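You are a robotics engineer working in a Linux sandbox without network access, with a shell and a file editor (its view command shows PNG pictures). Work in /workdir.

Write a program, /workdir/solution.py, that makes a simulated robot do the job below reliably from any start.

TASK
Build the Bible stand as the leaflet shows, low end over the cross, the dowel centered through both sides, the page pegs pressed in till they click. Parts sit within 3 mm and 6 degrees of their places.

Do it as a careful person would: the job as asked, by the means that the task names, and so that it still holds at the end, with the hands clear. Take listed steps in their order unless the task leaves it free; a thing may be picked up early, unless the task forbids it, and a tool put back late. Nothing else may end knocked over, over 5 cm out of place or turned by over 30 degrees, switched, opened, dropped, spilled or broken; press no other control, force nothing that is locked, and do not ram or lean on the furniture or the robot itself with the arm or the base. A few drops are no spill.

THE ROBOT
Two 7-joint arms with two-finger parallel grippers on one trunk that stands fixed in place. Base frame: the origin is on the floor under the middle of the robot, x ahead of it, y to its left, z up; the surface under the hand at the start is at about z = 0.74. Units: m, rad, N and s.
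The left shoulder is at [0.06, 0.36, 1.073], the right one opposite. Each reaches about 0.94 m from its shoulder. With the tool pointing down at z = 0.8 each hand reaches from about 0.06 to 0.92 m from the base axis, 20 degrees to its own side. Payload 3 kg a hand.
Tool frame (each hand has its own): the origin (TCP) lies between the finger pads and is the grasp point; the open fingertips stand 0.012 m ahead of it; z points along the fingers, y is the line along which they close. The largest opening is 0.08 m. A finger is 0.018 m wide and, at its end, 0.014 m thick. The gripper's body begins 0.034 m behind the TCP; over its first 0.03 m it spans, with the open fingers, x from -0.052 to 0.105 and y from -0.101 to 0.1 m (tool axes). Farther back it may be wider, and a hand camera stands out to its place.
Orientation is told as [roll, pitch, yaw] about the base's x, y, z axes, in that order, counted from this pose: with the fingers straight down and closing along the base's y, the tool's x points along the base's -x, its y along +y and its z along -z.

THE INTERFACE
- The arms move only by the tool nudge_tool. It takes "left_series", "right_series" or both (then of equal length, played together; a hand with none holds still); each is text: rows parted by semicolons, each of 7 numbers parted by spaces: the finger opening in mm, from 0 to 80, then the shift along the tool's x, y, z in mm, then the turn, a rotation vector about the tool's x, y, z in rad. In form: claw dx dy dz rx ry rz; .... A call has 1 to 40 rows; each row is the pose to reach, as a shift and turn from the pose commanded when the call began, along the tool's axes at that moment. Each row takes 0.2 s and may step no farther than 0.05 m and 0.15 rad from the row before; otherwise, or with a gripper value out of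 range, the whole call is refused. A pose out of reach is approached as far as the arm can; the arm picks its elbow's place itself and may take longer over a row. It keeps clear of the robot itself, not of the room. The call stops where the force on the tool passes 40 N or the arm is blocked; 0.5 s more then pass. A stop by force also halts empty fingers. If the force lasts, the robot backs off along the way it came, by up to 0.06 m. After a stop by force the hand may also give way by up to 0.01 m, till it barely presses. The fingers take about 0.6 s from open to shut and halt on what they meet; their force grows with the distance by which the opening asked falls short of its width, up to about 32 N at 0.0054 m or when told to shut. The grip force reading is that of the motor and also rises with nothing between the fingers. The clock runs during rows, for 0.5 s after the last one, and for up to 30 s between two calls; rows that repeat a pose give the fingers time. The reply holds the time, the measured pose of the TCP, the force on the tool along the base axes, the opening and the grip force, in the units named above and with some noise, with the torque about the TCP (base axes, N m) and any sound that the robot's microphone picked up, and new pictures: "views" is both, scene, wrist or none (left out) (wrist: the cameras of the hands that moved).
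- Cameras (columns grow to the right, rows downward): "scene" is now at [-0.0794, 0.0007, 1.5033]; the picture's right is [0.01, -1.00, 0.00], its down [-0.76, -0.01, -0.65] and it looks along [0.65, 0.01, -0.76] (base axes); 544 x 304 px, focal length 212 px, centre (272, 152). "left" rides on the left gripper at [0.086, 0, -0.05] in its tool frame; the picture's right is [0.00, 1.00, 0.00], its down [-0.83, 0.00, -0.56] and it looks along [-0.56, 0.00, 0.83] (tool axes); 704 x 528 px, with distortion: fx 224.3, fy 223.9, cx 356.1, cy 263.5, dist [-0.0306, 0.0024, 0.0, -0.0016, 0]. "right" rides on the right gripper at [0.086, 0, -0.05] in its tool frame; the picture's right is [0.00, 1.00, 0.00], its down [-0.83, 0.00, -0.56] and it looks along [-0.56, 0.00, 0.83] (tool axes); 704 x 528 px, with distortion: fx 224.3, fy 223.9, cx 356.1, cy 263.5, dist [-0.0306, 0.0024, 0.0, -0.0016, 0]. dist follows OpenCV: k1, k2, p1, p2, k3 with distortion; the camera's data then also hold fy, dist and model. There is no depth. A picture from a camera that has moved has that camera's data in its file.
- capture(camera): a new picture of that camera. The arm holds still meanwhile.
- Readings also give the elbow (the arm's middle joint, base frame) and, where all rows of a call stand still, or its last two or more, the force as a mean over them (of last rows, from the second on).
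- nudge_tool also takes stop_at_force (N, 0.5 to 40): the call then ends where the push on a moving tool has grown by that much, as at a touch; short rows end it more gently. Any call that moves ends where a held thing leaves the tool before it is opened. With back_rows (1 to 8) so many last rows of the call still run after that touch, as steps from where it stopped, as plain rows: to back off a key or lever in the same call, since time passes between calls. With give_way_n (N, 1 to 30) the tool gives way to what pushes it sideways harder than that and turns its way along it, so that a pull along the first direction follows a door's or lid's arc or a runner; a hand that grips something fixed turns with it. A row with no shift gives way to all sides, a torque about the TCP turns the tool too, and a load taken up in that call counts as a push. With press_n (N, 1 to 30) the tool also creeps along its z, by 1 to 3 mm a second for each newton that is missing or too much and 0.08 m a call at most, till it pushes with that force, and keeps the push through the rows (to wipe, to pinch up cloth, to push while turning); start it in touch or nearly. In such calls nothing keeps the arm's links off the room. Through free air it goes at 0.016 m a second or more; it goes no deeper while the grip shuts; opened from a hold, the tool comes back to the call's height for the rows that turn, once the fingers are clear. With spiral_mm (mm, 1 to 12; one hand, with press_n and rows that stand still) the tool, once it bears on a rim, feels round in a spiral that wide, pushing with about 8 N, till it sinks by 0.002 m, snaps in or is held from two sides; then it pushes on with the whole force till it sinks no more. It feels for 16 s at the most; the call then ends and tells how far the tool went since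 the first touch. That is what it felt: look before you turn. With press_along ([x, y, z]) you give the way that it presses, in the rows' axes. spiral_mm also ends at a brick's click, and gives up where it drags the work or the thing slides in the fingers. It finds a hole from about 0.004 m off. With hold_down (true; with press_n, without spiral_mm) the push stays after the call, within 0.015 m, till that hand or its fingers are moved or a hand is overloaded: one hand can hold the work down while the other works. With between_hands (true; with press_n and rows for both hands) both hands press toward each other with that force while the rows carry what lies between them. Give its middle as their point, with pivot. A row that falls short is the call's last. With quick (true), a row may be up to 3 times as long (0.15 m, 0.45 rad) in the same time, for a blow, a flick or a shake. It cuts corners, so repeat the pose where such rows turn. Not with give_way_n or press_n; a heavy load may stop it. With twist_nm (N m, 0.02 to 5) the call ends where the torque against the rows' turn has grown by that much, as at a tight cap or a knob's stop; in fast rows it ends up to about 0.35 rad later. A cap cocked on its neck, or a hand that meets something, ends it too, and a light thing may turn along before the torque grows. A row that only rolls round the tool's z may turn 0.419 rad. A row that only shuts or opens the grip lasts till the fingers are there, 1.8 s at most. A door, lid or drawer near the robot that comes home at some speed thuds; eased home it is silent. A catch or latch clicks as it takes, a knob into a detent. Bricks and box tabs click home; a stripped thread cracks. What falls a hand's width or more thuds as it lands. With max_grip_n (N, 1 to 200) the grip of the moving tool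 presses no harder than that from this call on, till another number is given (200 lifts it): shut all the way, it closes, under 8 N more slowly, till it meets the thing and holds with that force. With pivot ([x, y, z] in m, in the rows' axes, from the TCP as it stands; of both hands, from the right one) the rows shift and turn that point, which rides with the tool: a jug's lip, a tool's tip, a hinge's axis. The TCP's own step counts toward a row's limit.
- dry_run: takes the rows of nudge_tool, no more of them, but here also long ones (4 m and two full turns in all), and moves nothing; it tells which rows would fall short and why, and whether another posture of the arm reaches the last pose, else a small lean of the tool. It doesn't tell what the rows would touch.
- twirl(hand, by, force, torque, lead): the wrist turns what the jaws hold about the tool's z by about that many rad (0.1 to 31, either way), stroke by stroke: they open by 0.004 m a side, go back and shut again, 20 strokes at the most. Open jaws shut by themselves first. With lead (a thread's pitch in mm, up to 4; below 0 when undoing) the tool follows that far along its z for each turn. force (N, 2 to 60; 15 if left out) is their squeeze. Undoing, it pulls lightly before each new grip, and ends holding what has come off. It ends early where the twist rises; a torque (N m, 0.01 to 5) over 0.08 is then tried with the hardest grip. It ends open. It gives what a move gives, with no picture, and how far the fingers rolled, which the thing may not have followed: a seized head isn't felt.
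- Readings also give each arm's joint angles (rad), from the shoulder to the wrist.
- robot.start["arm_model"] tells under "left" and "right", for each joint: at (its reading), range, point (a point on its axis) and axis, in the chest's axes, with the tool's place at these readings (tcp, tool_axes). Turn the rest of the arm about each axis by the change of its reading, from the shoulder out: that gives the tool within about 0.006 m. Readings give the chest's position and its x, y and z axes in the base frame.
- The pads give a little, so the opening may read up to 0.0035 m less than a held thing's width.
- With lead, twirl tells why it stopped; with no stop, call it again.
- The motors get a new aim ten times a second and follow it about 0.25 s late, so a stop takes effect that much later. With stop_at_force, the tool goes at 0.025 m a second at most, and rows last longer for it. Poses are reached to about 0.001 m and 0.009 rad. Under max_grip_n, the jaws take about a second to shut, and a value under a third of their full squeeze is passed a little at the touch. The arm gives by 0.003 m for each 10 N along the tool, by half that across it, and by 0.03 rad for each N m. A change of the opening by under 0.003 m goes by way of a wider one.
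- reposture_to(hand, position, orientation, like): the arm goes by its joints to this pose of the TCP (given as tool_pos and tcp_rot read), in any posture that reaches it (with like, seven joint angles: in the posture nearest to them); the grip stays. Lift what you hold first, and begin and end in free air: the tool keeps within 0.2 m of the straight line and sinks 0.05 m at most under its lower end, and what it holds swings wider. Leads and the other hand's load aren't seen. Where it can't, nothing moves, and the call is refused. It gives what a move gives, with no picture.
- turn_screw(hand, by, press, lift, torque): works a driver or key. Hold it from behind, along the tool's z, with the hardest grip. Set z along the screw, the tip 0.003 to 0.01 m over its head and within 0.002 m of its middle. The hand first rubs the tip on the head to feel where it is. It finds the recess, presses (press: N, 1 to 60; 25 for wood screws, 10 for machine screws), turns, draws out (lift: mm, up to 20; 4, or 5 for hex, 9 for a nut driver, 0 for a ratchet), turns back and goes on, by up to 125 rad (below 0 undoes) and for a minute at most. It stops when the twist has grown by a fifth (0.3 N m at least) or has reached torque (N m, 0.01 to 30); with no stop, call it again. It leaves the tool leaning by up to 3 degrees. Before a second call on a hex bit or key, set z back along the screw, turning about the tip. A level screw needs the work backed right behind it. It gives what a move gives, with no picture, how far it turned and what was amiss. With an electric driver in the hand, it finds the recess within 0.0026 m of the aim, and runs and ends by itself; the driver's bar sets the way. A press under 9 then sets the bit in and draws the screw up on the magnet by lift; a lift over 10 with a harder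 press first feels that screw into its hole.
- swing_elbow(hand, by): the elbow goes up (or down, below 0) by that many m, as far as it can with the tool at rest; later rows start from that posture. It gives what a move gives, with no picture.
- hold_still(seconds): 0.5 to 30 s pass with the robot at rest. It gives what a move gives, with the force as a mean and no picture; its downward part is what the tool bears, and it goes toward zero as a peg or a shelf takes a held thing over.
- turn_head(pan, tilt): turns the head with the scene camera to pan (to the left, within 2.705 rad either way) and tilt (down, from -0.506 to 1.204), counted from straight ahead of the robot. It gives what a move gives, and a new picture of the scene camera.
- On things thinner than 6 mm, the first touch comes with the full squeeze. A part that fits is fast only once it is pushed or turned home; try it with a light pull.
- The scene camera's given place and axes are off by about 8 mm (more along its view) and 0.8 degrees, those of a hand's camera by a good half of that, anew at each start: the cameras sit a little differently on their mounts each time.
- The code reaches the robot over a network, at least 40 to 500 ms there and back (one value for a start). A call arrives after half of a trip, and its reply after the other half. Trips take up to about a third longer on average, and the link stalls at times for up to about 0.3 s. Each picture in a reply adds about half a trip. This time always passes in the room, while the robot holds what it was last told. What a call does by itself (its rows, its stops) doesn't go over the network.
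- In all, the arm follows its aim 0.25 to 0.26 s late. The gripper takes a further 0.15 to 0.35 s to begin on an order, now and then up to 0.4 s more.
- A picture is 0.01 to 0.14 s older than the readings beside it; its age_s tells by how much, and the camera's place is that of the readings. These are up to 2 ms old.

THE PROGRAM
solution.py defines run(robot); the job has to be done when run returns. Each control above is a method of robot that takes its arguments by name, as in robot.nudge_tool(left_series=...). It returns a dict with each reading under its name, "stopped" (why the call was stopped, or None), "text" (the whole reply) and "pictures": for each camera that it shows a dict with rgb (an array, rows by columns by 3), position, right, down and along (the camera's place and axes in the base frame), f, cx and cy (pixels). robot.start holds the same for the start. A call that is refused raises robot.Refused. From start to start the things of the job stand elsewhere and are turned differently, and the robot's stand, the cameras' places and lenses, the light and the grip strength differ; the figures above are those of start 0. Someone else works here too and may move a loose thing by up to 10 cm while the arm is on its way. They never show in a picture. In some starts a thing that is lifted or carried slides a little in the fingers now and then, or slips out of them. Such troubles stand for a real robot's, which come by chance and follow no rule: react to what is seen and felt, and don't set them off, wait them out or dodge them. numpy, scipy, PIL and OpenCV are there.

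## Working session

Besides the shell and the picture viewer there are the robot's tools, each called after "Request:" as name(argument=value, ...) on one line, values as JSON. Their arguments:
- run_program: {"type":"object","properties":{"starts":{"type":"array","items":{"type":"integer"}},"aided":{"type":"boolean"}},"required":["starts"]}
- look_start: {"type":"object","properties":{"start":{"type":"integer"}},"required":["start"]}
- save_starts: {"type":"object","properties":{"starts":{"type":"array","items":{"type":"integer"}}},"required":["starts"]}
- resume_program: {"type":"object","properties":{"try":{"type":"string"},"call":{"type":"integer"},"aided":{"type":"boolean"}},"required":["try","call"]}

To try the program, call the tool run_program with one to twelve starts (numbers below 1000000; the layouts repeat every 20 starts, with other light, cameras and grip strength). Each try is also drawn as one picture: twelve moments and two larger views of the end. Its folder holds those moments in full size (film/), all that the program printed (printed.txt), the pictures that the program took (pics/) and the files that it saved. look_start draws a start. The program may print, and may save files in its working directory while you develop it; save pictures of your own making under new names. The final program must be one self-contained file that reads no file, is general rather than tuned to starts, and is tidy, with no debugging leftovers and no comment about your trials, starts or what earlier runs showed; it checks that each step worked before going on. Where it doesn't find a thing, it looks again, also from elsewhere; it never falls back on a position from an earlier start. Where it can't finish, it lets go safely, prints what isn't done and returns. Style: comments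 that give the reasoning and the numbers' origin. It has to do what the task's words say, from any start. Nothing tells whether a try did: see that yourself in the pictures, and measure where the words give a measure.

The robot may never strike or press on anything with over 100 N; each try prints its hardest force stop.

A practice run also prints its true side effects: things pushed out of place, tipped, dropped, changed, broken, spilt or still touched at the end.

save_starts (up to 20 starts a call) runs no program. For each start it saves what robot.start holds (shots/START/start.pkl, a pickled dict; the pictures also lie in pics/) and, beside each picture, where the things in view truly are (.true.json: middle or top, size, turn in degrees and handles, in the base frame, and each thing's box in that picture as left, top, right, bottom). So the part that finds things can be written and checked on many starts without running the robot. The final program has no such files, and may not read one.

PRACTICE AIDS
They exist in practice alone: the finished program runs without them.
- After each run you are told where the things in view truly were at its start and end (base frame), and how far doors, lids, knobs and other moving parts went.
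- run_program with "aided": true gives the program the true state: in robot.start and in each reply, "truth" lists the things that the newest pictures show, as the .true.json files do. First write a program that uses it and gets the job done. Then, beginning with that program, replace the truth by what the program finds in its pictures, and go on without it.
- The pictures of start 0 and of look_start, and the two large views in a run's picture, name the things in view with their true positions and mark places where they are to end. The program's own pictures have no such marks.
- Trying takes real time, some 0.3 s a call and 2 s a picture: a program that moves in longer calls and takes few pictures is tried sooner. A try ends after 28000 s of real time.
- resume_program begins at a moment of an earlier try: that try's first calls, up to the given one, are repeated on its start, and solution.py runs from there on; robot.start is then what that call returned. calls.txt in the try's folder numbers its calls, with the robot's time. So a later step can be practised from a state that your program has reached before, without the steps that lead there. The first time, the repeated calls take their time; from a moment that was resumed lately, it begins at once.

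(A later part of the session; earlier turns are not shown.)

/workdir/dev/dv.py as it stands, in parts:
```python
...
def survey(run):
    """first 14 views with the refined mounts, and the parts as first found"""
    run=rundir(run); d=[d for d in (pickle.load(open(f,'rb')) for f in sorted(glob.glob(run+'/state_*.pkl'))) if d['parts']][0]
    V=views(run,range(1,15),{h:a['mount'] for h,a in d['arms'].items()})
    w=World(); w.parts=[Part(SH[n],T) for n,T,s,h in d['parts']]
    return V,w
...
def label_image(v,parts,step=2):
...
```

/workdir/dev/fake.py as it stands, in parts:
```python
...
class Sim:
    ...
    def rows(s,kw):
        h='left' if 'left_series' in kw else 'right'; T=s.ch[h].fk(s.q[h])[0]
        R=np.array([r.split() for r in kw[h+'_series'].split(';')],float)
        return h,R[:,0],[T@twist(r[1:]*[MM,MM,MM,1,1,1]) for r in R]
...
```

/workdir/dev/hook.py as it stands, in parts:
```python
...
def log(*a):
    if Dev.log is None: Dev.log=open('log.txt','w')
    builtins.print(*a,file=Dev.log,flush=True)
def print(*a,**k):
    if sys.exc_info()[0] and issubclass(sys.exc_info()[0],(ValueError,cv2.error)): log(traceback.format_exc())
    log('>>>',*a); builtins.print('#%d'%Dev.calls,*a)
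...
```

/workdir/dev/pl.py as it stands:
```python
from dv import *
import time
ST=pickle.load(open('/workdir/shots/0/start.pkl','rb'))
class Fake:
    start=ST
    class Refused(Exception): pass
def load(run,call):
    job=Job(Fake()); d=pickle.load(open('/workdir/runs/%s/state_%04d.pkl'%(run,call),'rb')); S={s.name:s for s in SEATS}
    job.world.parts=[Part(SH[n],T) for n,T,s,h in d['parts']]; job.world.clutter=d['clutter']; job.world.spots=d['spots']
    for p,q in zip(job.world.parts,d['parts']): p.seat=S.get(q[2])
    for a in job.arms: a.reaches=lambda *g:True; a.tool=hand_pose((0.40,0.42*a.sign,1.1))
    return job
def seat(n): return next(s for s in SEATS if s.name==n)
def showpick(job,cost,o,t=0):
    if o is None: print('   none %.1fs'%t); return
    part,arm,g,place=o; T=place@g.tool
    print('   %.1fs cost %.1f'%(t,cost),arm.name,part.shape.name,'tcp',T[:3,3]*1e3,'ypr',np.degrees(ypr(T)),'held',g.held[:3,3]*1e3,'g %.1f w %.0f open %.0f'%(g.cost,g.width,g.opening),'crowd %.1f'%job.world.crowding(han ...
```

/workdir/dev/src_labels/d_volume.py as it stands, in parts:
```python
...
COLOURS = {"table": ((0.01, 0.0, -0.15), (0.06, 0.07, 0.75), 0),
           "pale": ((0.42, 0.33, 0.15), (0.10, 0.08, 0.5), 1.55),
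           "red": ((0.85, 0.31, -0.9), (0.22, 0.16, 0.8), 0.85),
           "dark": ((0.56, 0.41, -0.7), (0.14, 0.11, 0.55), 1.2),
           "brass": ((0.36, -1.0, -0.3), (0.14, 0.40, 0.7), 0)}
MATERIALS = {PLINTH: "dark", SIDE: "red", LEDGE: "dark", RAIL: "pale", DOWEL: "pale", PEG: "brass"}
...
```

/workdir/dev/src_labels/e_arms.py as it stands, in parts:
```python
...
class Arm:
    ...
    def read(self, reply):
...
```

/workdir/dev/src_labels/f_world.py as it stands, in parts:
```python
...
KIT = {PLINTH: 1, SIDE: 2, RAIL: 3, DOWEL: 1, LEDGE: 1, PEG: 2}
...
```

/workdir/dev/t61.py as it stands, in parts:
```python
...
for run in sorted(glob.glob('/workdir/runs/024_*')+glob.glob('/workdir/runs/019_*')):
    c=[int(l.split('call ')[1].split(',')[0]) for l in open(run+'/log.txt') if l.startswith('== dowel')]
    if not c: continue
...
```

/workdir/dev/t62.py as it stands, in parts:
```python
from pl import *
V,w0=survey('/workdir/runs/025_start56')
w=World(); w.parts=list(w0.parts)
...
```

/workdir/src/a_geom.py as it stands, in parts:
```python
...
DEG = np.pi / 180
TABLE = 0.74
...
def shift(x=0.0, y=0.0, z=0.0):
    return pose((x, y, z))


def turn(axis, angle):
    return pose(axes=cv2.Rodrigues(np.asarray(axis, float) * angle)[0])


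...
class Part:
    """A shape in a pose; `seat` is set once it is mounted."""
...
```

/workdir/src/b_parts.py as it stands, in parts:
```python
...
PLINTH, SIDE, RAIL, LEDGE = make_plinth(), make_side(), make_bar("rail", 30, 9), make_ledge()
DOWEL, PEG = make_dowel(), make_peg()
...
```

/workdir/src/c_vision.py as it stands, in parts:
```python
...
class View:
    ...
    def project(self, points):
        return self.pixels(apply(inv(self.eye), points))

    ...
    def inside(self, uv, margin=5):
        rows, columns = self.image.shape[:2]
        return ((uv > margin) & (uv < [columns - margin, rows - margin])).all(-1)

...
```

View /workdir/dev/a.png

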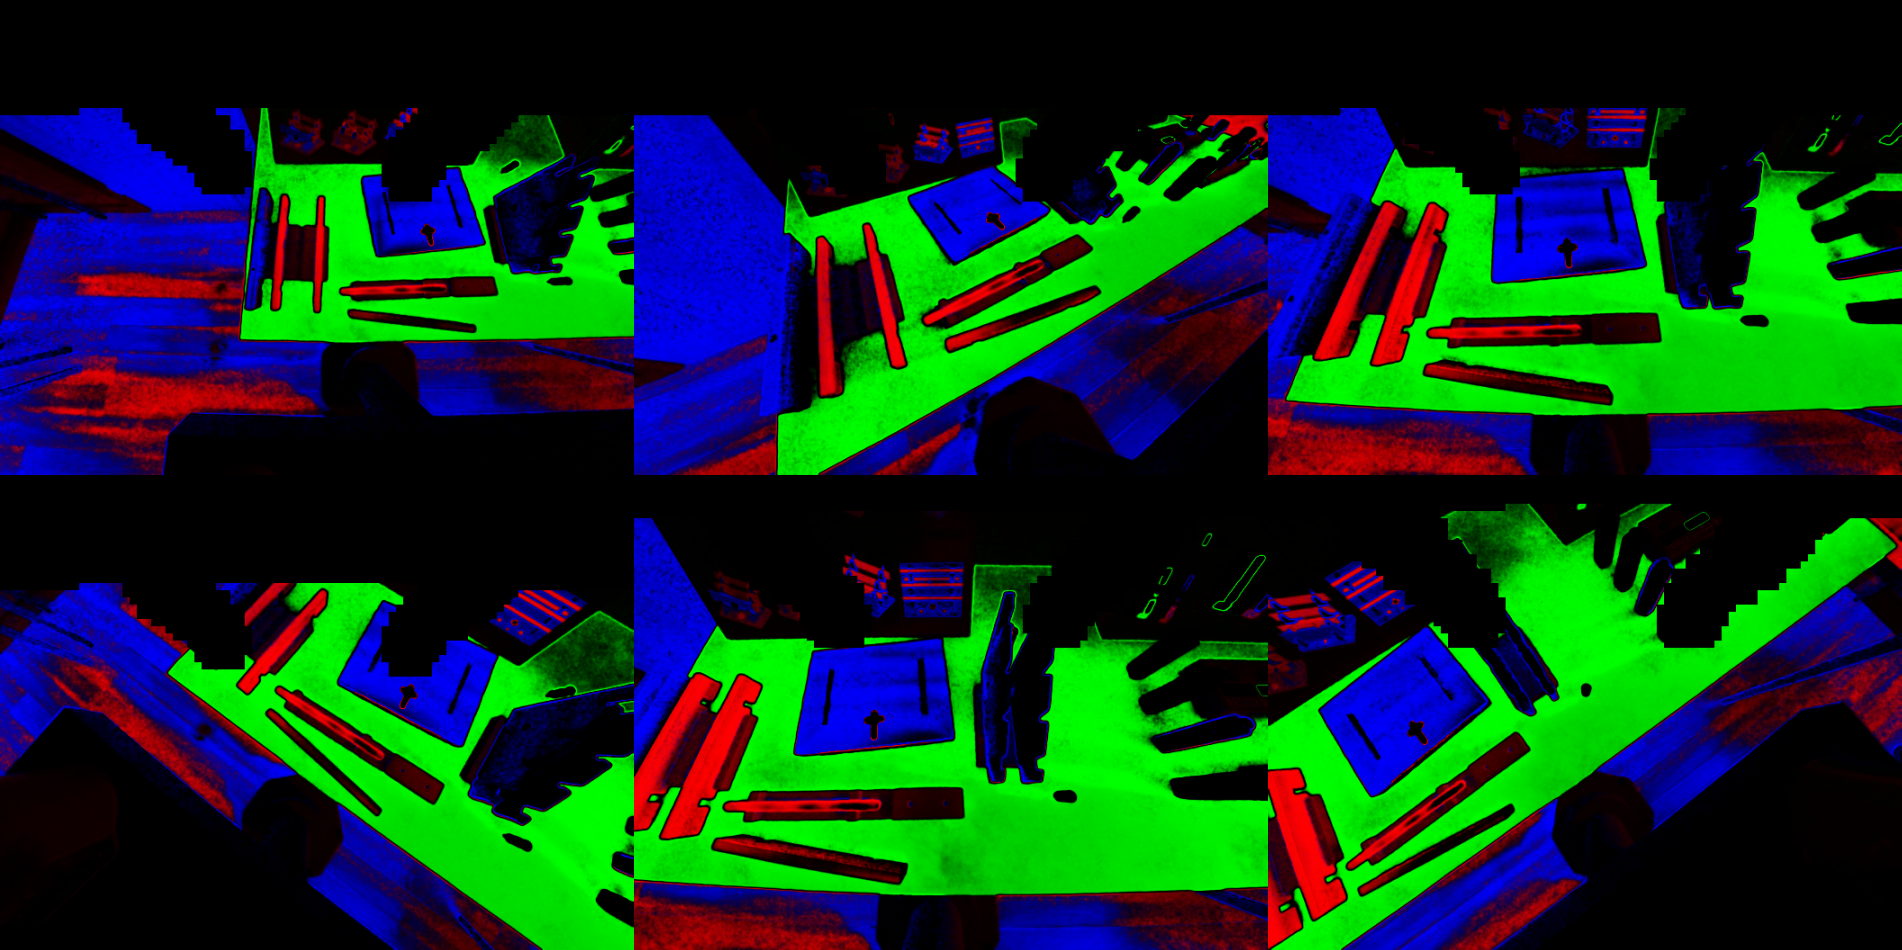

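```bash
cd /workdir/dev && cat > t63.py <<'E'
from pl import *
runs=sorted(glob.glob('/workdir/runs/0[12][0-9]_*')); seen=set(); data={}
rnd=np.random.default_rng(0)
for run in runs[::-1]:
    st=run.split('start')[1]
    if st in seen or not glob.glob(run+'/v_014.pkl'): continue
    try:
        d=[d for d in (pickle.load(open(f,'rb')) for f in sorted(glob.glob(run+'/state_*.pkl'))) if d['parts']][0]
        if d['n']>42 or 'resumed' in open(run+'/log.txt').read(200): continue
        V,w=survey(run)
    except Exception as e: continue
    if run.endswith('025_start56'): w.parts.append(Part(RAIL,shift(.33772,.10579,.76974)@turn(Z,-97.1*DEG)))
    seen.add(st); rows=[]
    ground=np.stack(np.meshgrid(np.arange(.21,.81,.006),np.arange(-.6,.48,.006),TABLE),-1).reshape(-1,3)
    for v in V:
        free=v.free(); lg=np.log(v.image+1); colour=np.dstack([lg[...,0]-lg[...,1],lg[...,2]-lg[...,1],lg[...,1]])
        uv=v.project(ground); c,r=uv[v.inside(uv)].astype(int).T; g=colour[r,c][free[r,c]]; g=g[np.abs(g[:,0]+g[:,1]+.29)<.12]
        if len(g)<50: continue
        ref=np.median(g,0); lab,z=label_image(v,w.parts,2)
        for i,p in enumerate(w.parts):
            m=cv2.erode(np.uint8(lab==i),np.ones((2,2)))>0; m&=free[::2,::2]&(z>TABLE+(.012 if p.shape is not PEG else .011))
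            px=colour[::2,::2][m]
            if len(px)>3: px=px[rnd.choice(len(px),40)]; rows.append(np.c_[px-ref,px[:,2],np.full(40,list(KIT).index(p.shape)),np.full(40,i),np.tile(ref,(40,1))])
    data[st]=np.concatenate(rows)
pickle.dump(data,open('/tmp/colours.pkl','wb')); print(len(data),sorted(map(int,data)))
E
time python t63.py; cat > t64.py <<'E'
from pl import *
data=pickle.load(open('/tmp/colours.pkl','rb')); A=np.concatenate(list(data.values()))
for k,s in enumerate(KIT):
    a=A[A[:,4]==k]; print(s.name,COLOURS[MATERIALS[s]]); sh=COLOURS[MATERIALS[s]][2]
    for lo,hi in zip((0,30,45,60,80,100,130,160,180,200,220),(30,45,60,80,100,130,160,180,200,220,300)):
        b=a[(np.exp(a[:,3])>lo)&(np.exp(a[:,3])<=hi)]
        if len(b)>100: print('   G %3d-%3d n=%6d'%(lo,hi,len(b)),np.percentile(b[:,0],[10,50,90]),np.percentile(b[:,1]+sh*b[:,0],[10,50,90]),np.percentile(b[:,2],[10,50,90]))
print('table',[(k,np.median(v[:,6:],0).round(2).tolist()) for k,v in data.items()][:12])
E
python t64.py
```

```text
40 [0, 3, 8, 9, 10, 11, 12, 13, 14, 15, 16, 17, 18, 19, 20, 21, 22, 23, 24, 25, 26, 27, 28, 30, 34, 39, 41, 43, 44, 47, 49, 51, 52, 53, 55, 56, 57, 58, 60, 65]
plinth ((0.56, 0.41, -0.7), (0.14, 0.11, 0.55), 1.2)
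   G   0- 30 n=  1315 [0.45 0.59 0.82] [0.29 0.47 0.59] [-2.24 -1.43 -1.  ]
   G  30- 45 n=  4361 [0.45 0.51 0.57] [0.4  0.45 0.5 ] [-0.99 -0.76 -0.56]
   G  45- 60 n=  8065 [0.43 0.5  0.56] [0.4  0.45 0.49] [-0.71 -0.52 -0.33]
   G  60- 80 n=  6436 [0.38 0.48 0.54] [0.39 0.44 0.48] [-0.53 -0.35 -0.11]
   G  80-100 n=  1460 [0.31 0.4  0.48] [0.36 0.44 0.47] [-0.31 -0.07  0.18]
   G 100-130 n=   495 [0.27 0.34 0.39] [-0.01  0.41  0.45] [-0.01  0.21  0.47]
   G 130-160 n=   142 [0.26 0.33 0.36] [-0.11  0.01  0.39] [0.23 0.48 0.71]
side ((0.85, 0.31, -0.9), (0.22, 0.16, 0.8), 0.85)
   G   0- 30 n= 11832 [0.77 0.94 1.15] [0.19 0.33 0.45] [-1.88 -1.39 -1.08]
   G  30- 45 n= 11875 [0.69 0.8  0.91] [0.21 0.3  0.4 ] [-1.13 -0.89 -0.66]
   G  45- 60 n=  7380 [0.63 0.77 0.85] [0.24 0.31 0.42] [-0.8  -0.59 -0.34]
   G  60- 80 n=  4894 [0.57 0.73 0.85] [0.26 0.37 0.45] [-0.54 -0.28 -0.06]
   G  80-100 n=  2130 [0.53 0.68 0.81] [0.28 0.4  0.46] [-0.24 -0.04  0.13]
   G 100-130 n=   859 [0.44 0.62 0.73] [0.31 0.38 0.45] [-0.07  0.08  0.32]
   G 130-160 n=   154 [0.31 0.45 0.61] [0.29 0.36 0.41] [0.13 0.34 0.59]
rail ((0.42, 0.33, 0.15), (0.1, 0.08, 0.5), 1.55)
   G   0- 30 n=   995 [0.49 0.56 0.65] [0.19 0.31 0.43] [-1.46 -1.2  -0.97]
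   G  30- 45 n=  3875 [0.44 0.51 0.56] [0.19 0.28 0.36] [-1.05 -0.84 -0.59]
   G  45- 60 n=  4850 [0.41 0.47 0.52] [0.23 0.31 0.37] [-0.76 -0.5  -0.31]
   G  60- 80 n=  8904 [0.4  0.44 0.48] [0.29 0.34 0.38] [-0.44 -0.22 -0.02]
   G  80-100 n= 11516 [0.38 0.42 0.46] [0.3  0.34 0.38] [-0.19  0.01  0.24]
   G 100-130 n= 16440 [0.35 0.39 0.43] [0.3  0.34 0.37] [0.03 0.26 0.46]
   G 130-160 n= 10673 [0.32 0.36 0.41] [0.29 0.33 0.36] [0.24 0.41 0.62]
   G 160-180 n=  2690 [0.31 0.35 0.39] [0.29 0.33 0.36] [0.33 0.49 0.72]
   G 180-200 n=   804 [0.29 0.34 0.37] [0.27 0.33 0.37] [0.4  0.56 0.81]
   G 200-220 n=   213 [0.25 0.29 0.33] [0.21 0.27 0.36] [0.52 0.7  0.93]
dowel ((0.42, 0.33, 0.15), (0.1, 0.08, 0.5), 1.55)
   G  30- 45 n=   123 [0.34 0.41 0.46] [0.29 0.34 0.4 ] [-0.81 -0.58 -0.4 ]
   G  45- 60 n=   420 [0.32 0.4  0.45] [0.26 0.33 0.39] [-0.59 -0.4  -0.21]
   G  60- 80 n=  1010 [0.34 0.4  0.44] [0.28 0.34 0.38] [-0.39 -0.14  0.06]
   G  80-100 n=  2086 [0.36 0.4  0.43] [0.31 0.35 0.38] [-0.13  0.09  0.27]
   G 100-130 n=  5978 [0.34 0.38 0.42] [0.32 0.35 0.38] [0.1  0.3  0.49]
   G 130-160 n=  7234 [0.33 0.37 0.4 ] [0.31 0.34 0.37] [0.28 0.46 0.64]
   G 160-180 n=  2665 [0.32 0.36 0.38] [0.31 0.34 0.37] [0.38 0.52 0.71]
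   G 180-200 n=  1048 [0.31 0.35 0.37] [0.31 0.35 0.37] [0.46 0.58 0.76]
   G 200-220 n=   173 [0.25 0.32 0.35] [0.23 0.33 0.37] [0.55 0.68 0.89]
ledge ((0.56, 0.41, -0.7), (0.14, 0.11, 0.55), 1.2)
   G   0- 30 n=  3925 [0.47 0.59 0.69] [0.19 0.33 0.44] [-1.85 -1.38 -1.06]
   G  30- 45 n=  7304 [0.43 0.56 0.63] [0.28 0.38 0.46] [-1.08 -0.86 -0.63]
   G  45- 60 n=  5321 [0.42 0.53 0.61] [0.32 0.41 0.46] [-0.8  -0.6  -0.38]
   G  60- 80 n=  1980 [0.36 0.48 0.58] [0.33 0.43 0.47] [-0.57 -0.37 -0.08]
   G  80-100 n=   423 [0.3  0.39 0.57] [0.34 0.42 0.46] [-0.32 -0.06  0.18]
   G 100-130 n=   158 [0.26 0.31 0.37] [0.23 0.41 0.44] [-0.03  0.24  0.4 ]
peg ((0.36, -1.0, -0.3), (0.14, 0.4, 0.7), 0)
   G   0- 30 n=   127 [0.29 0.4  0.86] [-1.95 -1.53 -0.92] [-1.33 -1.08 -0.86]
   G  30- 45 n=  2788 [0.27 0.37 0.49] [-1.67 -1.37 -0.83] [-0.92 -0.69 -0.51]
   G  45- 60 n=  9026 [0.26 0.37 0.47] [-1.45 -1.17 -0.66] [-0.67 -0.51 -0.33]
   G  60- 80 n=  9900 [0.24 0.38 0.47] [-1.26 -0.95 -0.43] [-0.55 -0.31 -0.07]
   G  80-100 n=  5167 [0.29 0.4  0.47] [-1.08 -0.84 -0.41] [-0.25 -0.05  0.16]
   G 100-130 n=  3521 [0.29 0.38 0.45] [-0.96 -0.73 -0.45] [-0.04  0.17  0.42]
   G 130-160 n=  1327 [0.28 0.36 0.41] [-0.89 -0.63 -0.4 ] [0.2  0.43 0.65]
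   G 160-180 n=   441 [0.25 0.33 0.38] [-0.8  -0.57 -0.32] [0.39 0.65 0.84]
   G 180-200 n=   273 [0.24 0.31 0.35] [-0.77 -0.59 -0.3 ] [0.57 0.78 0.95]
   G 200-220 n=   209 [0.21 0.28 0.34] [-0.69 -0.53 -0.32] [0.63 0.89 1.02]
   G 220-300 n=   381 [0.14 0.2  0.28] [-0.54 -0.34 -0.06] [0.76 0.97 1.16]
table [('65', [-0.16, -0.1, 4.62]), ('60', [-0.19, -0.04, 4.55]), ('58', [-0.16, -0.12, 4.41]), ('57', [-0.23, -0.0, 4.39]), ('56', [-0.09, -0.17, 4.57]), ('55', [-0.18, -0.06, 4.43]), ('53', [-0.08, -0.14, 4.42]), ('52', [-0.14, -0.09, 4.3]), ('47', [-0.16, -0.08, 4.5]), ('30', [-0.11, -0.15, 4.62]), ('26', [-0.23, -0.03, 4.65]), ('14', [-0.17, -0.11, 4.54])]
real	4m6.689s
user	6m56.294s
sys	0m54.697s
```

```bash
cd /workdir; wc -l src/*; cat src/d_volume*
```

```text
  264 src/a_geom.py
  128 src/b_parts.py
  197 src/c_vision.py
  161 src/d_volume.py
  227 src/e_arms.py
  279 src/f_world.py
  285 src/g_plan.py
  389 src/h_task.py
 1930 total


# --------------------------------------------------------------------------
# Finding: the pictures vote on what each cell of space over the table is made of.
# --------------------------------------------------------------------------

# Mean and deviation of log(red / green), log(blue / green) and log(green), less the table's.
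# Measured against the table like this, they hold in any light and for any camera.
# Sheen trades red for blue, so the second has the first added to it, times the last number.
COLOURS = {"table": ((0.01, 0.0, -0.15), (0.06, 0.07, 0.75), 0),
           "pale": ((0.42, 0.33, 0.15), (0.10, 0.08, 0.5), 1.55),
           "red": ((0.85, 0.31, -0.9), (0.22, 0.16, 0.8), 0.85),
           "dark": ((0.56, 0.41, -0.7), (0.14, 0.11, 0.55), 1.2),
           "brass": ((0.36, -1.0, -0.3), (0.14, 0.40, 0.7), 0)}
MATERIALS = {PLINTH: "dark", SIDE: "red", LEDGE: "dark", RAIL: "pale", DOWEL: "pale", PEG: "brass"}


class Volume:
    CELL = 3 * MM
    CORNER = np.array([0.21, -0.60, TABLE + CELL / 2])
    SIZE = (200, 360, 88)

    def __init__(self, views, known):
        nx, ny, nz = self.SIZE
        self.ground = self.CORNER + self.CELL * np.stack(np.meshgrid(range(nx), range(ny), 0, indexing="ij"), -1)[:, :, 0]
        votes, full = np.zeros((nz, nx, ny, 8), np.uint8), 255 // len(views)
        for view in views:
            camera = np.array([[view.focal[0], 0, view.centre[0]], [0, view.focal[1], view.centre[1]], [0, 0, 1]])
            plain = cv2.initUndistortRectifyMap(camera, view.dist, None, camera, view.rgb.shape[1::-1], cv2.CV_32FC1)
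            maps, depths = (cv2.remap(image, *plain, cv2.INTER_NEAREST) for image in (self.classify(view, full), view.depths(known, 4)))
            to_image = camera @ inv(view.eye)[:3]
            for k in range(nz):
                # Columns of a layer run along y, rows along x.
                H = np.c_[to_image[:, [1, 0]] * self.CELL, to_image @ np.r_[self.CORNER + k * self.CELL * Z, 1]]
                layer, limit = (cv2.warpPerspective(image, H, (ny, nx), flags=cv2.WARP_INVERSE_MAP) for image in (maps, depths))
                # A picture has no say about what lies behind the parts already known.
                depth = H[2, 0] * np.arange(ny) + H[2, 1] * np.arange(nx)[:, None] + H[2, 2]
                cv2.add(votes[k], layer, votes[k], ((depth > 0.03) & (depth < limit)).astype(np.uint8))
        votes = np.ascontiguousarray(votes.transpose(3, 1, 2, 0))
        seen = np.maximum(votes[6], np.float32(3.3 * full))     # fewer than four pictures prove little
        green = votes[0] / seen
        # The floor has the colours of wood, so only what is over the table counts.
        top = cv2.morphologyEx((green[..., 0] > 0.4).astype(np.uint8), cv2.MORPH_OPEN, np.ones((5, 5)))
        column, row, columns, rows = cv2.boundingRect(top)
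        table = cv2.rectangle(0 * top, (column, row, columns, rows + 40), 1, cv2.FILLED)     # its back may be hidden
        self.edges = (votes[7] / seen).astype(np.float16)
        # A cell through which a camera sees the table is empty, so that vote counts double.
        shares = [np.clip(votes[i] / seen - 2 * green, -0.3, 1).astype(np.float16) for i in range(1, 6)]
        # Other things are columns of other colours that reach down to the table.
        filled = np.cumsum(np.where(shares.pop() > 0.6, 1, -3), 2, dtype=np.int16)
        heights = (filled.argmax(2) + 1) * (filled.max(2) > 0) * cv2.erode(table, np.ones((21, 21)), borderValue=0)
        heights = cv2.morphologyEx(heights.astype(np.uint8), cv2.MORPH_OPEN, np.ones((3, 3)))
        # The leaflet shows the parts in their colours, so it goes by its wide foot; from there it rises by 2.7 to 1.
        foot = cv2.morphologyEx(np.uint8((heights > 2) & (self.ground[..., 0] > 0.56)), cv2.MORPH_OPEN, np.ones((1, 51)))
        behind = np.maximum.accumulate(foot).cumsum(0)
        # Just before its face, 42 cm wide, all pictures see paper too, which makes columns that are not there.
        face = cv2.morphologyEx(np.uint8(behind > 0), cv2.MORPH_OPEN, np.ones((1, 121)), borderValue=0)
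        self.heights = np.clip(2.7 * behind, heights * (1 - cv2.dilate(face, np.ones((25, 5)))), nz).astype(np.uint8)
        open_to = (cv2.dilate(table, np.ones((9, 9))) > 0) & (behind < 4)
        open_to[[0, -1]], open_to[:, [0, -1]] = False, False
        self.safe = cv2.erode(np.uint8(open_to), np.ones((41, 41)), borderValue=0) > 0
        self.votes = {name: share * open_to[..., None] for name, share in zip([*COLOURS][1:], shares)}

    def clutter(self):
        """Points on the skin of the other things."""
        level, inner = np.arange(self.SIZE[2]), cv2.erode(self.heights, np.ones((3, 3)))
        skin = (level < self.heights[..., None]) & (level >= inner[..., None].astype(int) - 1)
        skin[1::2], skin[:, 1::2] = False, False
        return self.points(skin)

    def spots(self):
        """Points on the table, 3 cm apart and 6 cm from its edges and the leaflet."""
        return self.ground[::10, ::10][self.safe[::10, ::10]]

    def classify(self, view, full):
        """For each pixel, up to `full` points for each colour, for none of them, for counting at all, and for an edge."""
        free, log = view.free(), np.log(view.image + 1)
        colour = np.dstack([log[..., 0] - log[..., 1], log[..., 2] - log[..., 1], log[..., 1]])
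        uv = view.project(self.ground[::2, ::2].reshape(-1, 3))
        column, row = uv[view.inside(uv)].astype(int).T
        ground = colour[row, column][free[row, column]]
        # Warm or cold light trades red for blue; the table's excess of green, about 0.27, stays.
        ground = ground[np.abs(ground[:, 0] + ground[:, 1] + 0.29) < 0.12]
        maps = np.zeros(free.shape + (8,), np.uint8)
        if len(ground) > 50:
            colour -= np.median(ground, 0).astype(np.float32)
            misses = [(colour + np.float32(sheen * Y) * colour[..., :1] - np.float32(mean)) / np.float32(deviation)
                      for mean, deviation, sheen in COLOURS.values()]
            likeness = np.dstack([np.exp(-0.25 * (miss ** 2).sum(2) ** 1.5) for miss in misses])
            change = np.sqrt(sum(cv2.Sobel(view.image, -1, *axis, scale=1 / 8) ** 2 for axis in ((0, 1), (1, 0))).sum(2))
            edges = change ** 2 / (change ** 2 + (5 + 0.06 * view.image.mean(2)) ** 2)
            maps[:] = np.rint(full * np.dstack([likeness, likeness.max(2) < 0.25, free, edges])) * free[..., None]
        return maps

    def cells(self, points):
        index = np.rint((points - self.CORNER) / self.CELL).astype(np.intp)
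        return np.ravel_multi_index(tuple(np.moveaxis(index, -1, 0)), self.SIZE, mode="clip")

    def points(self, mask):
        return self.CORNER + self.CELL * np.argwhere(mask)

    def tally(self, shape, poses):
        """For each pose: the shape's material inside it and just outside, the edges, and its height over the table."""
        votes, means = self.votes[MATERIALS[shape]], []
        for points, cells, below in zip(shape.probes, (votes, votes, self.edges), (-1.5, 0, 0)):
            points = points @ poses[:, :3, :3].transpose(0, 2, 1) + poses[:, None, :3, 3]
            means.append(np.where(points[..., 2] < TABLE - 2 * MM, below, cells.ravel()[self.cells(points)]).mean(1, dtype=np.float32))
        return *means, points[..., 2].min(1) - TABLE

    def score(self, shape, poses):
        inside, outside, edges, height = self.tally(shape, poses)
        return 1.3 * inside - 0.6 * np.maximum(outside, 0) + edges - 3 * np.clip(height - 25 * MM, 0, 0.1)

    def explain(self, part):
        """Takes the votes away in and around a part that has been found."""
        corners = part.points()
        low, high = np.clip((np.array([corners.min(0), corners.max(0)]) - self.CORNER) / self.CELL + [[-3], [4]], 0, self.SIZE).astype(int)
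        points = self.points(np.ones(high - low)) + low * self.CELL
        near = self.cells(points[distances(points, part.blocks()) < 5 * MM])
        for votes in self.votes.values():
            votes.ravel()[near] = 0

    def climb(self, shape, poses, random, leaning):
        """Betters each pose by ever smaller random steps; returns them, best first."""
        count, middle = len(poses), shape.probes[0].mean(0)
        for step in np.repeat([12, 6, 3, 1.5], 4) * MM:
            moves = random.normal(size=(2, count, 25, 3)) * (random.random((2, count, 25, 3)) < 0.4) * step
            moves[:, :, 0] = 0
            shifts, turns = moves[0], moves[1] / shape.levers if leaning else moves[1] * Z / shape.levers.max()
            turns = Rotation.from_rotvec(turns.reshape(-1, 3)).as_matrix().reshape(count, 25, 3, 3)
            children, axes = np.repeat(poses[:, None], 25, 1), poses[:, None, :3, :3]
            children[..., :3, :3] = axes @ turns if leaning else turns @ axes
            children[..., :3, 3] += (axes @ (middle + shifts)[..., None])[..., 0] - children[..., :3, :3] @ middle
            scores = self.score(shape, children.reshape(-1, 4, 4)).reshape(count, 25)
            poses = children[np.arange(count), scores.argmax(1)]
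        return poses[np.argsort(-scores.max(1))]

    def search(self, shape, random, wrong, leaning):
        """The likeliest places of a shape, best first: random guesses, of which the best climb uphill.

        Unless `leaning`, it stands or lies square to the table, which leaves far less to try.
        """
        votes, inside, count = self.votes[MATERIALS[shape]], shape.probes[0], 30000
        seeds, middle = self.points(votes > max(0.3, 0.5 * votes.max())), inside.mean(0)
        if not len(seeds):
            return []
        angles = random.uniform(-np.pi, np.pi, (count, 3)) * [1, 0.2, 1]
        if not leaning:
            angles[:, 1:] = random.integers(4, size=(count, 2)) * [shape is PEG, shape is not PLINTH] * np.pi / 2
        poses = np.tile(np.eye(4), (count, 1, 1))
        poses[:, :3, :3] = Rotation.from_euler("ZYX", angles).as_matrix() @ turn(Y, np.pi / 2 * shape.turned)[:3, :3]
        poses[:, :3, 3] = random.choice(seeds, count) - np.einsum("nij,nj->ni", poses[:, :3, :3], random.choice(inside, count))
        poses = poses[np.argsort(-np.concatenate([self.score(shape, some) for some in np.split(poses, 10)]))[:3000]]
        # No more than 4 from each 3 cm cube go on, lest one place take all the turns.
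        cubes = (poses @ np.r_[middle, 1] // 0.03) @ [1, 100, 10000, 0]
        poses = self.climb(shape, poses[np.tril(cubes == cubes[:, None]).sum(1) <= 4][:120], random, leaning)
        found = []
        for T in poses:
            if all(np.linalg.norm(apply(T, middle) - apply(other, middle)) > 15 * MM for other in found + wrong):
                found.append(T)
        return found
```

```bash
cd /workdir; cat src/f_world*
```

```text
# --------------------------------------------------------------------------
# What is known of the table.
# --------------------------------------------------------------------------

PLINTH_TOP = TABLE + 22 * MM
FOUND, SURE = 0.45, 0.52    # edge support: a part in its true place gives 0.5 to 0.9, a wrong place seldom over 0.4
KIT = {PLINTH: 1, SIDE: 2, RAIL: 3, DOWEL: 1, LEDGE: 1, PEG: 2}
# Colours hardly tell a part from itself turned about, upside down or moved lengthwise.
MIXUPS = {PLINTH: [turn(Z, np.pi)], SIDE: [], DOWEL: [shift(z=z) for z in (-0.05, -0.025, 0.025, 0.05)],
          **dict.fromkeys((RAIL, LEDGE, PEG), [turn(X, np.pi)])}
SLIDE = 0.02                # a part that slides farther than this in the 18 mm pads is out of them


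class Seat:
    """Where a part belongs, in mm from the middle of the plinth's top."""

    def __init__(self, name, shape, position, axes=np.eye(4)):
        self.name, self.shape, self.pose = name, shape, shift(*np.array(position) * MM) @ axes


def bar_top(shape, x):
    return slope_top(x) - NOTCH_DEPTH - LAP + shape.height


ACROSS = turn(Z, -90 * DEG)
# The hands hold the dowel along its x axis, which leans 12 degrees to keep them off the leaflet.
DOWEL_SEAT = Seat("dowel", DOWEL, HOLE, turn(Y, 78 * DEG) @ turn(X, -90 * DEG))
# In the leaflet's order. The far side goes in first and the rails from the lowest up, so that nothing is in the next one's way.
SEATS = ([Seat("left side", SIDE, (0, SLOT_Y, 0)), Seat("right side", SIDE, (0, -SLOT_Y, 0)), DOWEL_SEAT] +
         [Seat(f"{name} rail", RAIL, (x, 0, bar_top(RAIL, x)), ACROSS) for name, x in zip(("low", "middle", "top"), NOTCHES[1:])] +
         [Seat("ledge", LEDGE, (NOTCHES[0], 0, bar_top(LEDGE, NOTCHES[0])), ACROSS)] +
         [Seat(f"{name} peg", PEG, (NOTCHES[0], y, bar_top(LEDGE, NOTCHES[0]))) for name, y in (("right", -PEG_Y), ("left", PEG_Y))])


def spread(x=0.0, y=0.0, z=0.0, rx=0.0, ry=0.0, rz=0.0):
    """Standard deviations, given in mm and degrees."""
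    return np.maximum(np.r_[x * MM, y * MM, z * MM, rx * DEG, ry * DEG, rz * DEG], 1e-6)


def level(T):
    """The pose with its tilt taken out."""
    return shift(*T[:3, 3]) @ turn(Z, heading(T[:3, 0]))


def squeeze(room, want):
    """A cost that grows with the square of the missing room, so that scant room gets shared out evenly."""
    return 2 * max(0, want - room) ** 2 / want if room > -0.5 else np.inf


class World:
    def __init__(self):
        self.parts = []
        self.clutter, self.spots = np.zeros((0, 3)), []
        self.tried = []         # the tool's poses for the grasps made or tried so far
        self.drawn = np.zeros(3)    # how far parts have been drawn while they lay on something

    @property
    def plinth(self):
        return next((part for part in self.parts if part.shape is PLINTH), None)

    def mounted(self, shape=None):
        return [part for part in self.parts if part.seat and shape in (None, part.shape)]

    def loose(self, shape):
        return [part for part in self.parts if part.shape is shape and not part.seat]

    def missing(self, shape):
        return KIT[shape] - sum(part.shape is shape for part in self.parts)

    def candidates(self, shape):
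        """The parts to choose from for a seat. One that has fallen onto the stand must go before any other can come."""
        over = [part for part in self.loose(shape) if (np.abs(apply(inv(self.plinth.pose), part.points())[:, :2]) < 0.08).all(1).any()]
        return over or self.loose(shape)

    def stand(self):
        return [self.plinth] + self.mounted()

    def empty_seats(self):
        return [seat for seat in SEATS if all(part.seat is not seat for part in self.parts)]

    def place_of(self, seat):
        """A seat's pose in the room. Once both sides stand, the rest goes by them."""
        frame, sides = self.plinth.pose, self.mounted(SIDE)
        if len(sides) == 2 and seat.shape is not SIDE:
            right, left = (side.pose[:3, 3] for side in sorted(sides, key=lambda side: side.seat.pose[1, 3]))
            frame = shift(*(left + right) / 2) @ turn(Z, heading(left - right) - 90 * DEG)
        return frame @ seat.pose

    def sits(self, part, seat):
        """The task allows 3 mm and 6 degrees, less the cameras' 0.3 mm. A peg that has not clicked is 4 mm too high."""
        place, middle = self.place_of(seat), shift(*part.shape.middle)
        distance, angle = apart(part.twin(place) @ middle, place @ middle)
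        return part.shape is seat.shape and distance < 2.7 * MM and angle < 5 * DEG

    def offset(self, part, seat):
        """Where a part is, in mm along the axes of a seat."""
        return apply(inv(self.place_of(seat)), part.pose[:3, 3]) / MM

    def engaged(self, part, seat):
        """Whether a part is so far in its seat that it stays there when let go."""
        if part.shape is not DOWEL:
            return np.linalg.norm(self.offset(part, seat)) < 9.2
        hole = apply(inv(part.pose) @ self.place_of(seat), -SLOT_Y * MM * Z) / MM
        return np.linalg.norm(hole[:2]) < 3 and abs(hole[2]) < 85

    # ---- Following parts that are known

    def blocks(self, without):
        """Edges within 2 mm of the table are lost in its shadows, so it counts as that much higher."""
        table = block(-2000, 2000, -2000, 2000, 0, TABLE / MM + 2)
        return np.concatenate([part.blocks() for part in self.parts if part is not without] + [[table]])

    def fit(self, group, views, frame, deviations, start=np.eye(4), search=True):
        """Fits parts as one rigid body; `start` and the deviations are along the axes of `frame`. Nothing is moved yet."""
        sights = []
        for part in group:
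            others, inside = self.blocks(part), start @ inv(frame) @ part.pose
            sights += [Sight(view, part.shape, lambda x, inside=inside: frame @ twist(x) @ inside, others) for view in views]
        fit = Fit(sights, deviations, search)
        fit.motion = frame @ twist(fit.x) @ start @ inv(frame)
        return fit

    def locate(self, group, views, frame, *ranges, starts=(np.eye(4),), least=FOUND):
        """Moves the parts to the best fit. A later range or start counts only if it fits clearly better, by 6 samples at least."""
        best = None
        for start, deviations in [(starts[0], each) for each in ranges] + [(each, ranges[-1]) for each in starts[1:]]:
            fit = self.fit(group, views, frame, deviations, start)
            if best is None or fit.support > best.support + max(0.025, 6 / (fit.count + 1)):
                best = fit
        if best.support < least:
            raise Trouble(f"the {group[0].shape.name} is not where it was")
        for part in group:
            part.pose = best.motion @ part.pose

    def camera_error(self, views, parts, far):
        """The change of camera, common to the views, that fits them to the parts; about `far` mm at most."""
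        sights = [Sight(view, part.shape, lambda x, T=part.pose: T, self.blocks(part), lambda x, T=view.eye: T @ twist(x))
                  for view in views for part in parts]
        return twist(Fit(sights, far * spread(1, 1, 1, 0.15, 0.15, 0.15), search=False).x)

    def see_resting(self, part, views):
        """A thing at rest keeps its height and tilt, and one picture would tell those badly."""
        frame = shift(*part.middle())
        self.locate([part], views, frame, spread(1.5, 1.5, 0.2, 0.1, 0.1, 0.7), spread(6, 6, 0.2, 0.1, 0.1, 3), least=0.8 * FOUND)

    def see_held(self, arm, views, *more):
        """Between the pads a part can slide and turn in their plane, and hardly otherwise; mostly it slides down.

        The fingers hide its clearest edges, and their width tells that it is there, so less support will do.
        """
        ranges = [*more] + [spread(far, 0.3, far, 0.3, far, 0.3) for far in (1.5, 5)]
        down = unit(-arm.tool[2, :3] * [1, 0, 1])
        starts = [shift(*far * MM * down) for far in (0, 10, 20)] + [turn(Y, angle * DEG) for angle in (-12, 12)]
        self.locate([arm.part], views, arm.tool, *ranges, starts=starts, least=0.8 * FOUND)
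        arm.grip = inv(arm.tool) @ arm.part.pose

    def see_stand(self, views):
        """Finds the stand, then sets each camera right by it, so that what is measured next is measured against it."""
        self.locate(self.stand(), views, self.plinth.pose, spread(1, 1, rz=0.4), spread(6, 6, rz=2.5))
        for view in views:
            view.eye = view.eye @ self.camera_error([view], self.stand(), 0.3)
        # Each side has 0.5 mm of play in its slot.
        for side in self.mounted(SIDE):
            side.pose = self.fit([side], views, side.pose, spread(0.3, 0.2), search=False).motion @ side.pose

    # ---- Finding parts

    def refit(self, part, views, far, along=0):
        """Fits a part in all six ways, by about `far` mm at its ends and `along` mm lengthwise; returns the support."""
        inside = part.shape.probes[0]
        if part.shape is PLINTH:
            part.pose = level(shift(z=PLINTH_TOP - part.pose[2, 3]) @ part.pose)
            deviations = far * spread(1, 1, rz=0.6)
        else:
            deviations = far * MM / np.r_[1, 1, 1, part.shape.levers]
            deviations[inside.var(0).argmax()] += along * MM
        fit = self.fit([part], views, part.pose @ shift(*inside.mean(0)), deviations, search=far > 1)
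        part.pose = fit.motion @ part.pose
        return fit.support

    def examine(self, shape, guess, volume, views, random, least):
        """The part that lies near a guess with at least so much support, or None."""
        part = Part(shape, guess)
        support = self.refit(part, views, 2.5)
        if support < 0.7 * FOUND:
            return None
        middle, length = shift(*shape.middle), np.ptp(shape.points, axis=0).max() / MM
        others = [part.pose @ middle @ change @ inv(middle) for change in [np.eye(4)] + MIXUPS[shape]]
        if support < 1.05 * SURE:       # it may be tipped
            others += [*volume.climb(shape, np.array(others * 12), random, leaning=True)[:3]]
        for other in [Part(shape, T) for T in others]:
            better = self.refit(other, views, 2, 0.06 * length)
            if better > support:
                support, part = better, other
        inside, outside, _, height = volume.tally(shape, part.pose[None])
        # The top of a rail would pass for the dowel, but for the wood beside it.
        if shape is DOWEL and outside > 0.3 * inside and not (self.plinth and self.engaged(part, DOWEL_SEAT)):
            return None
        # An end may hang over the table's edge.
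        return part if support > least and inside > 0.33 and height > -0.1 * length * MM else None

    def discover(self, shape, volume, views, random, leaning):
        """Adds what it finds of the missing parts of this shape, looking in their seats first."""
        wrong = []
        for attempt in range(3):
            if not self.missing(shape):
                return
            if attempt:
                guesses = volume.search(shape, random, wrong, leaning)[:5]
            else:
                guesses = [self.place_of(seat) for seat in SEATS if seat.shape is shape and self.plinth]
            for guess in guesses:
                if self.missing(shape) and volume.tally(shape, guess[None])[0] > 0.3:
                    part = self.examine(shape, guess, volume, views, random, FOUND if leaning else SURE)
                    if part:
                        self.parts.append(part)
                        volume.explain(part)
                    elif attempt:
                        wrong.append(guess)

    def review(self, views):
        """Forgets all but those parts of the stand that are still to be seen in their places."""
        if not self.plinth:
            self.parts = []
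            return
        self.parts = self.stand()
        motion = self.fit(self.parts, views, self.plinth.pose, spread(6, 6, rz=3)).motion
        for part in self.parts:
            part.pose = motion @ part.pose
        self.parts = [part for part in self.parts if self.refit(part, views, 1.5, 2) > FOUND]

    def find_all(self, views):
        """Searches the table for the parts that are missing."""
        random = np.random.default_rng(len(views))
        for attempt in range(2):
            volume = Volume(views, self.blocks(None)[:-1])
            if not attempt:
                self.clutter, self.spots = volume.clutter(), volume.spots()
            for part in self.parts:
                volume.explain(part)
            for leaning, shape in product((False, True)[:attempt + 1], KIT):
                self.discover(shape, volume, views, random, leaning)
            if not any(map(self.missing, KIT)):
                return

    def assign_seats(self):
        for part in self.parts:
            part.seat = None
        for seat, part in product(SEATS if self.plinth else [], self.parts):
            if self.sits(part, seat):
                part.seat = seat

    # ---- Room

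    def crowding(self, body, want, without=()):
        """The cost of a body's having less than `want` mm of room."""
        if body.points()[:, 2].min() < TABLE - 0.5 * MM:
            return np.inf
        cost = sum(squeeze(body.gap(part, want * MM) / MM, want) for part in self.parts if part not in without)
        # The clutter is known to a few cells only, and rather too large.
        room = clearance(apply(inv(body.pose), self.clutter[np.linalg.norm(self.clutter - body.middle(), axis=1) < 0.2]), body.shape.blocks)
        return cost + max(0, want - 4 - room / MM)

    def route(self, arm, goal):
        """Up, across and down. With a part, high enough even if that slides down in the fingers, and no higher, lest it fall far."""
        if not arm.part:
            return aloft(arm.tool), aloft(goal), goal

        def crowding(tool):
            bodies = [hand(tool, arm.width)] + [Part(arm.part.shape, shift(z=-down) @ tool @ arm.grip) for down in (0, SLIDE)]
            return sum(self.crowding(body, 12, [arm.part]) for body in bodies)

        allowed = min(crowding(shift(z=SLIDE) @ goal), 5) + 0.5
        for height in np.arange(TABLE + 0.04, TABLE + 0.35, 0.02):
            if all(crowding(tool) < allowed for tool in path([raised(arm.tool, height), raised(goal, height)], 15 * MM)):
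                break
        return raised(arm.tool, height), raised(goal, height), goal
```

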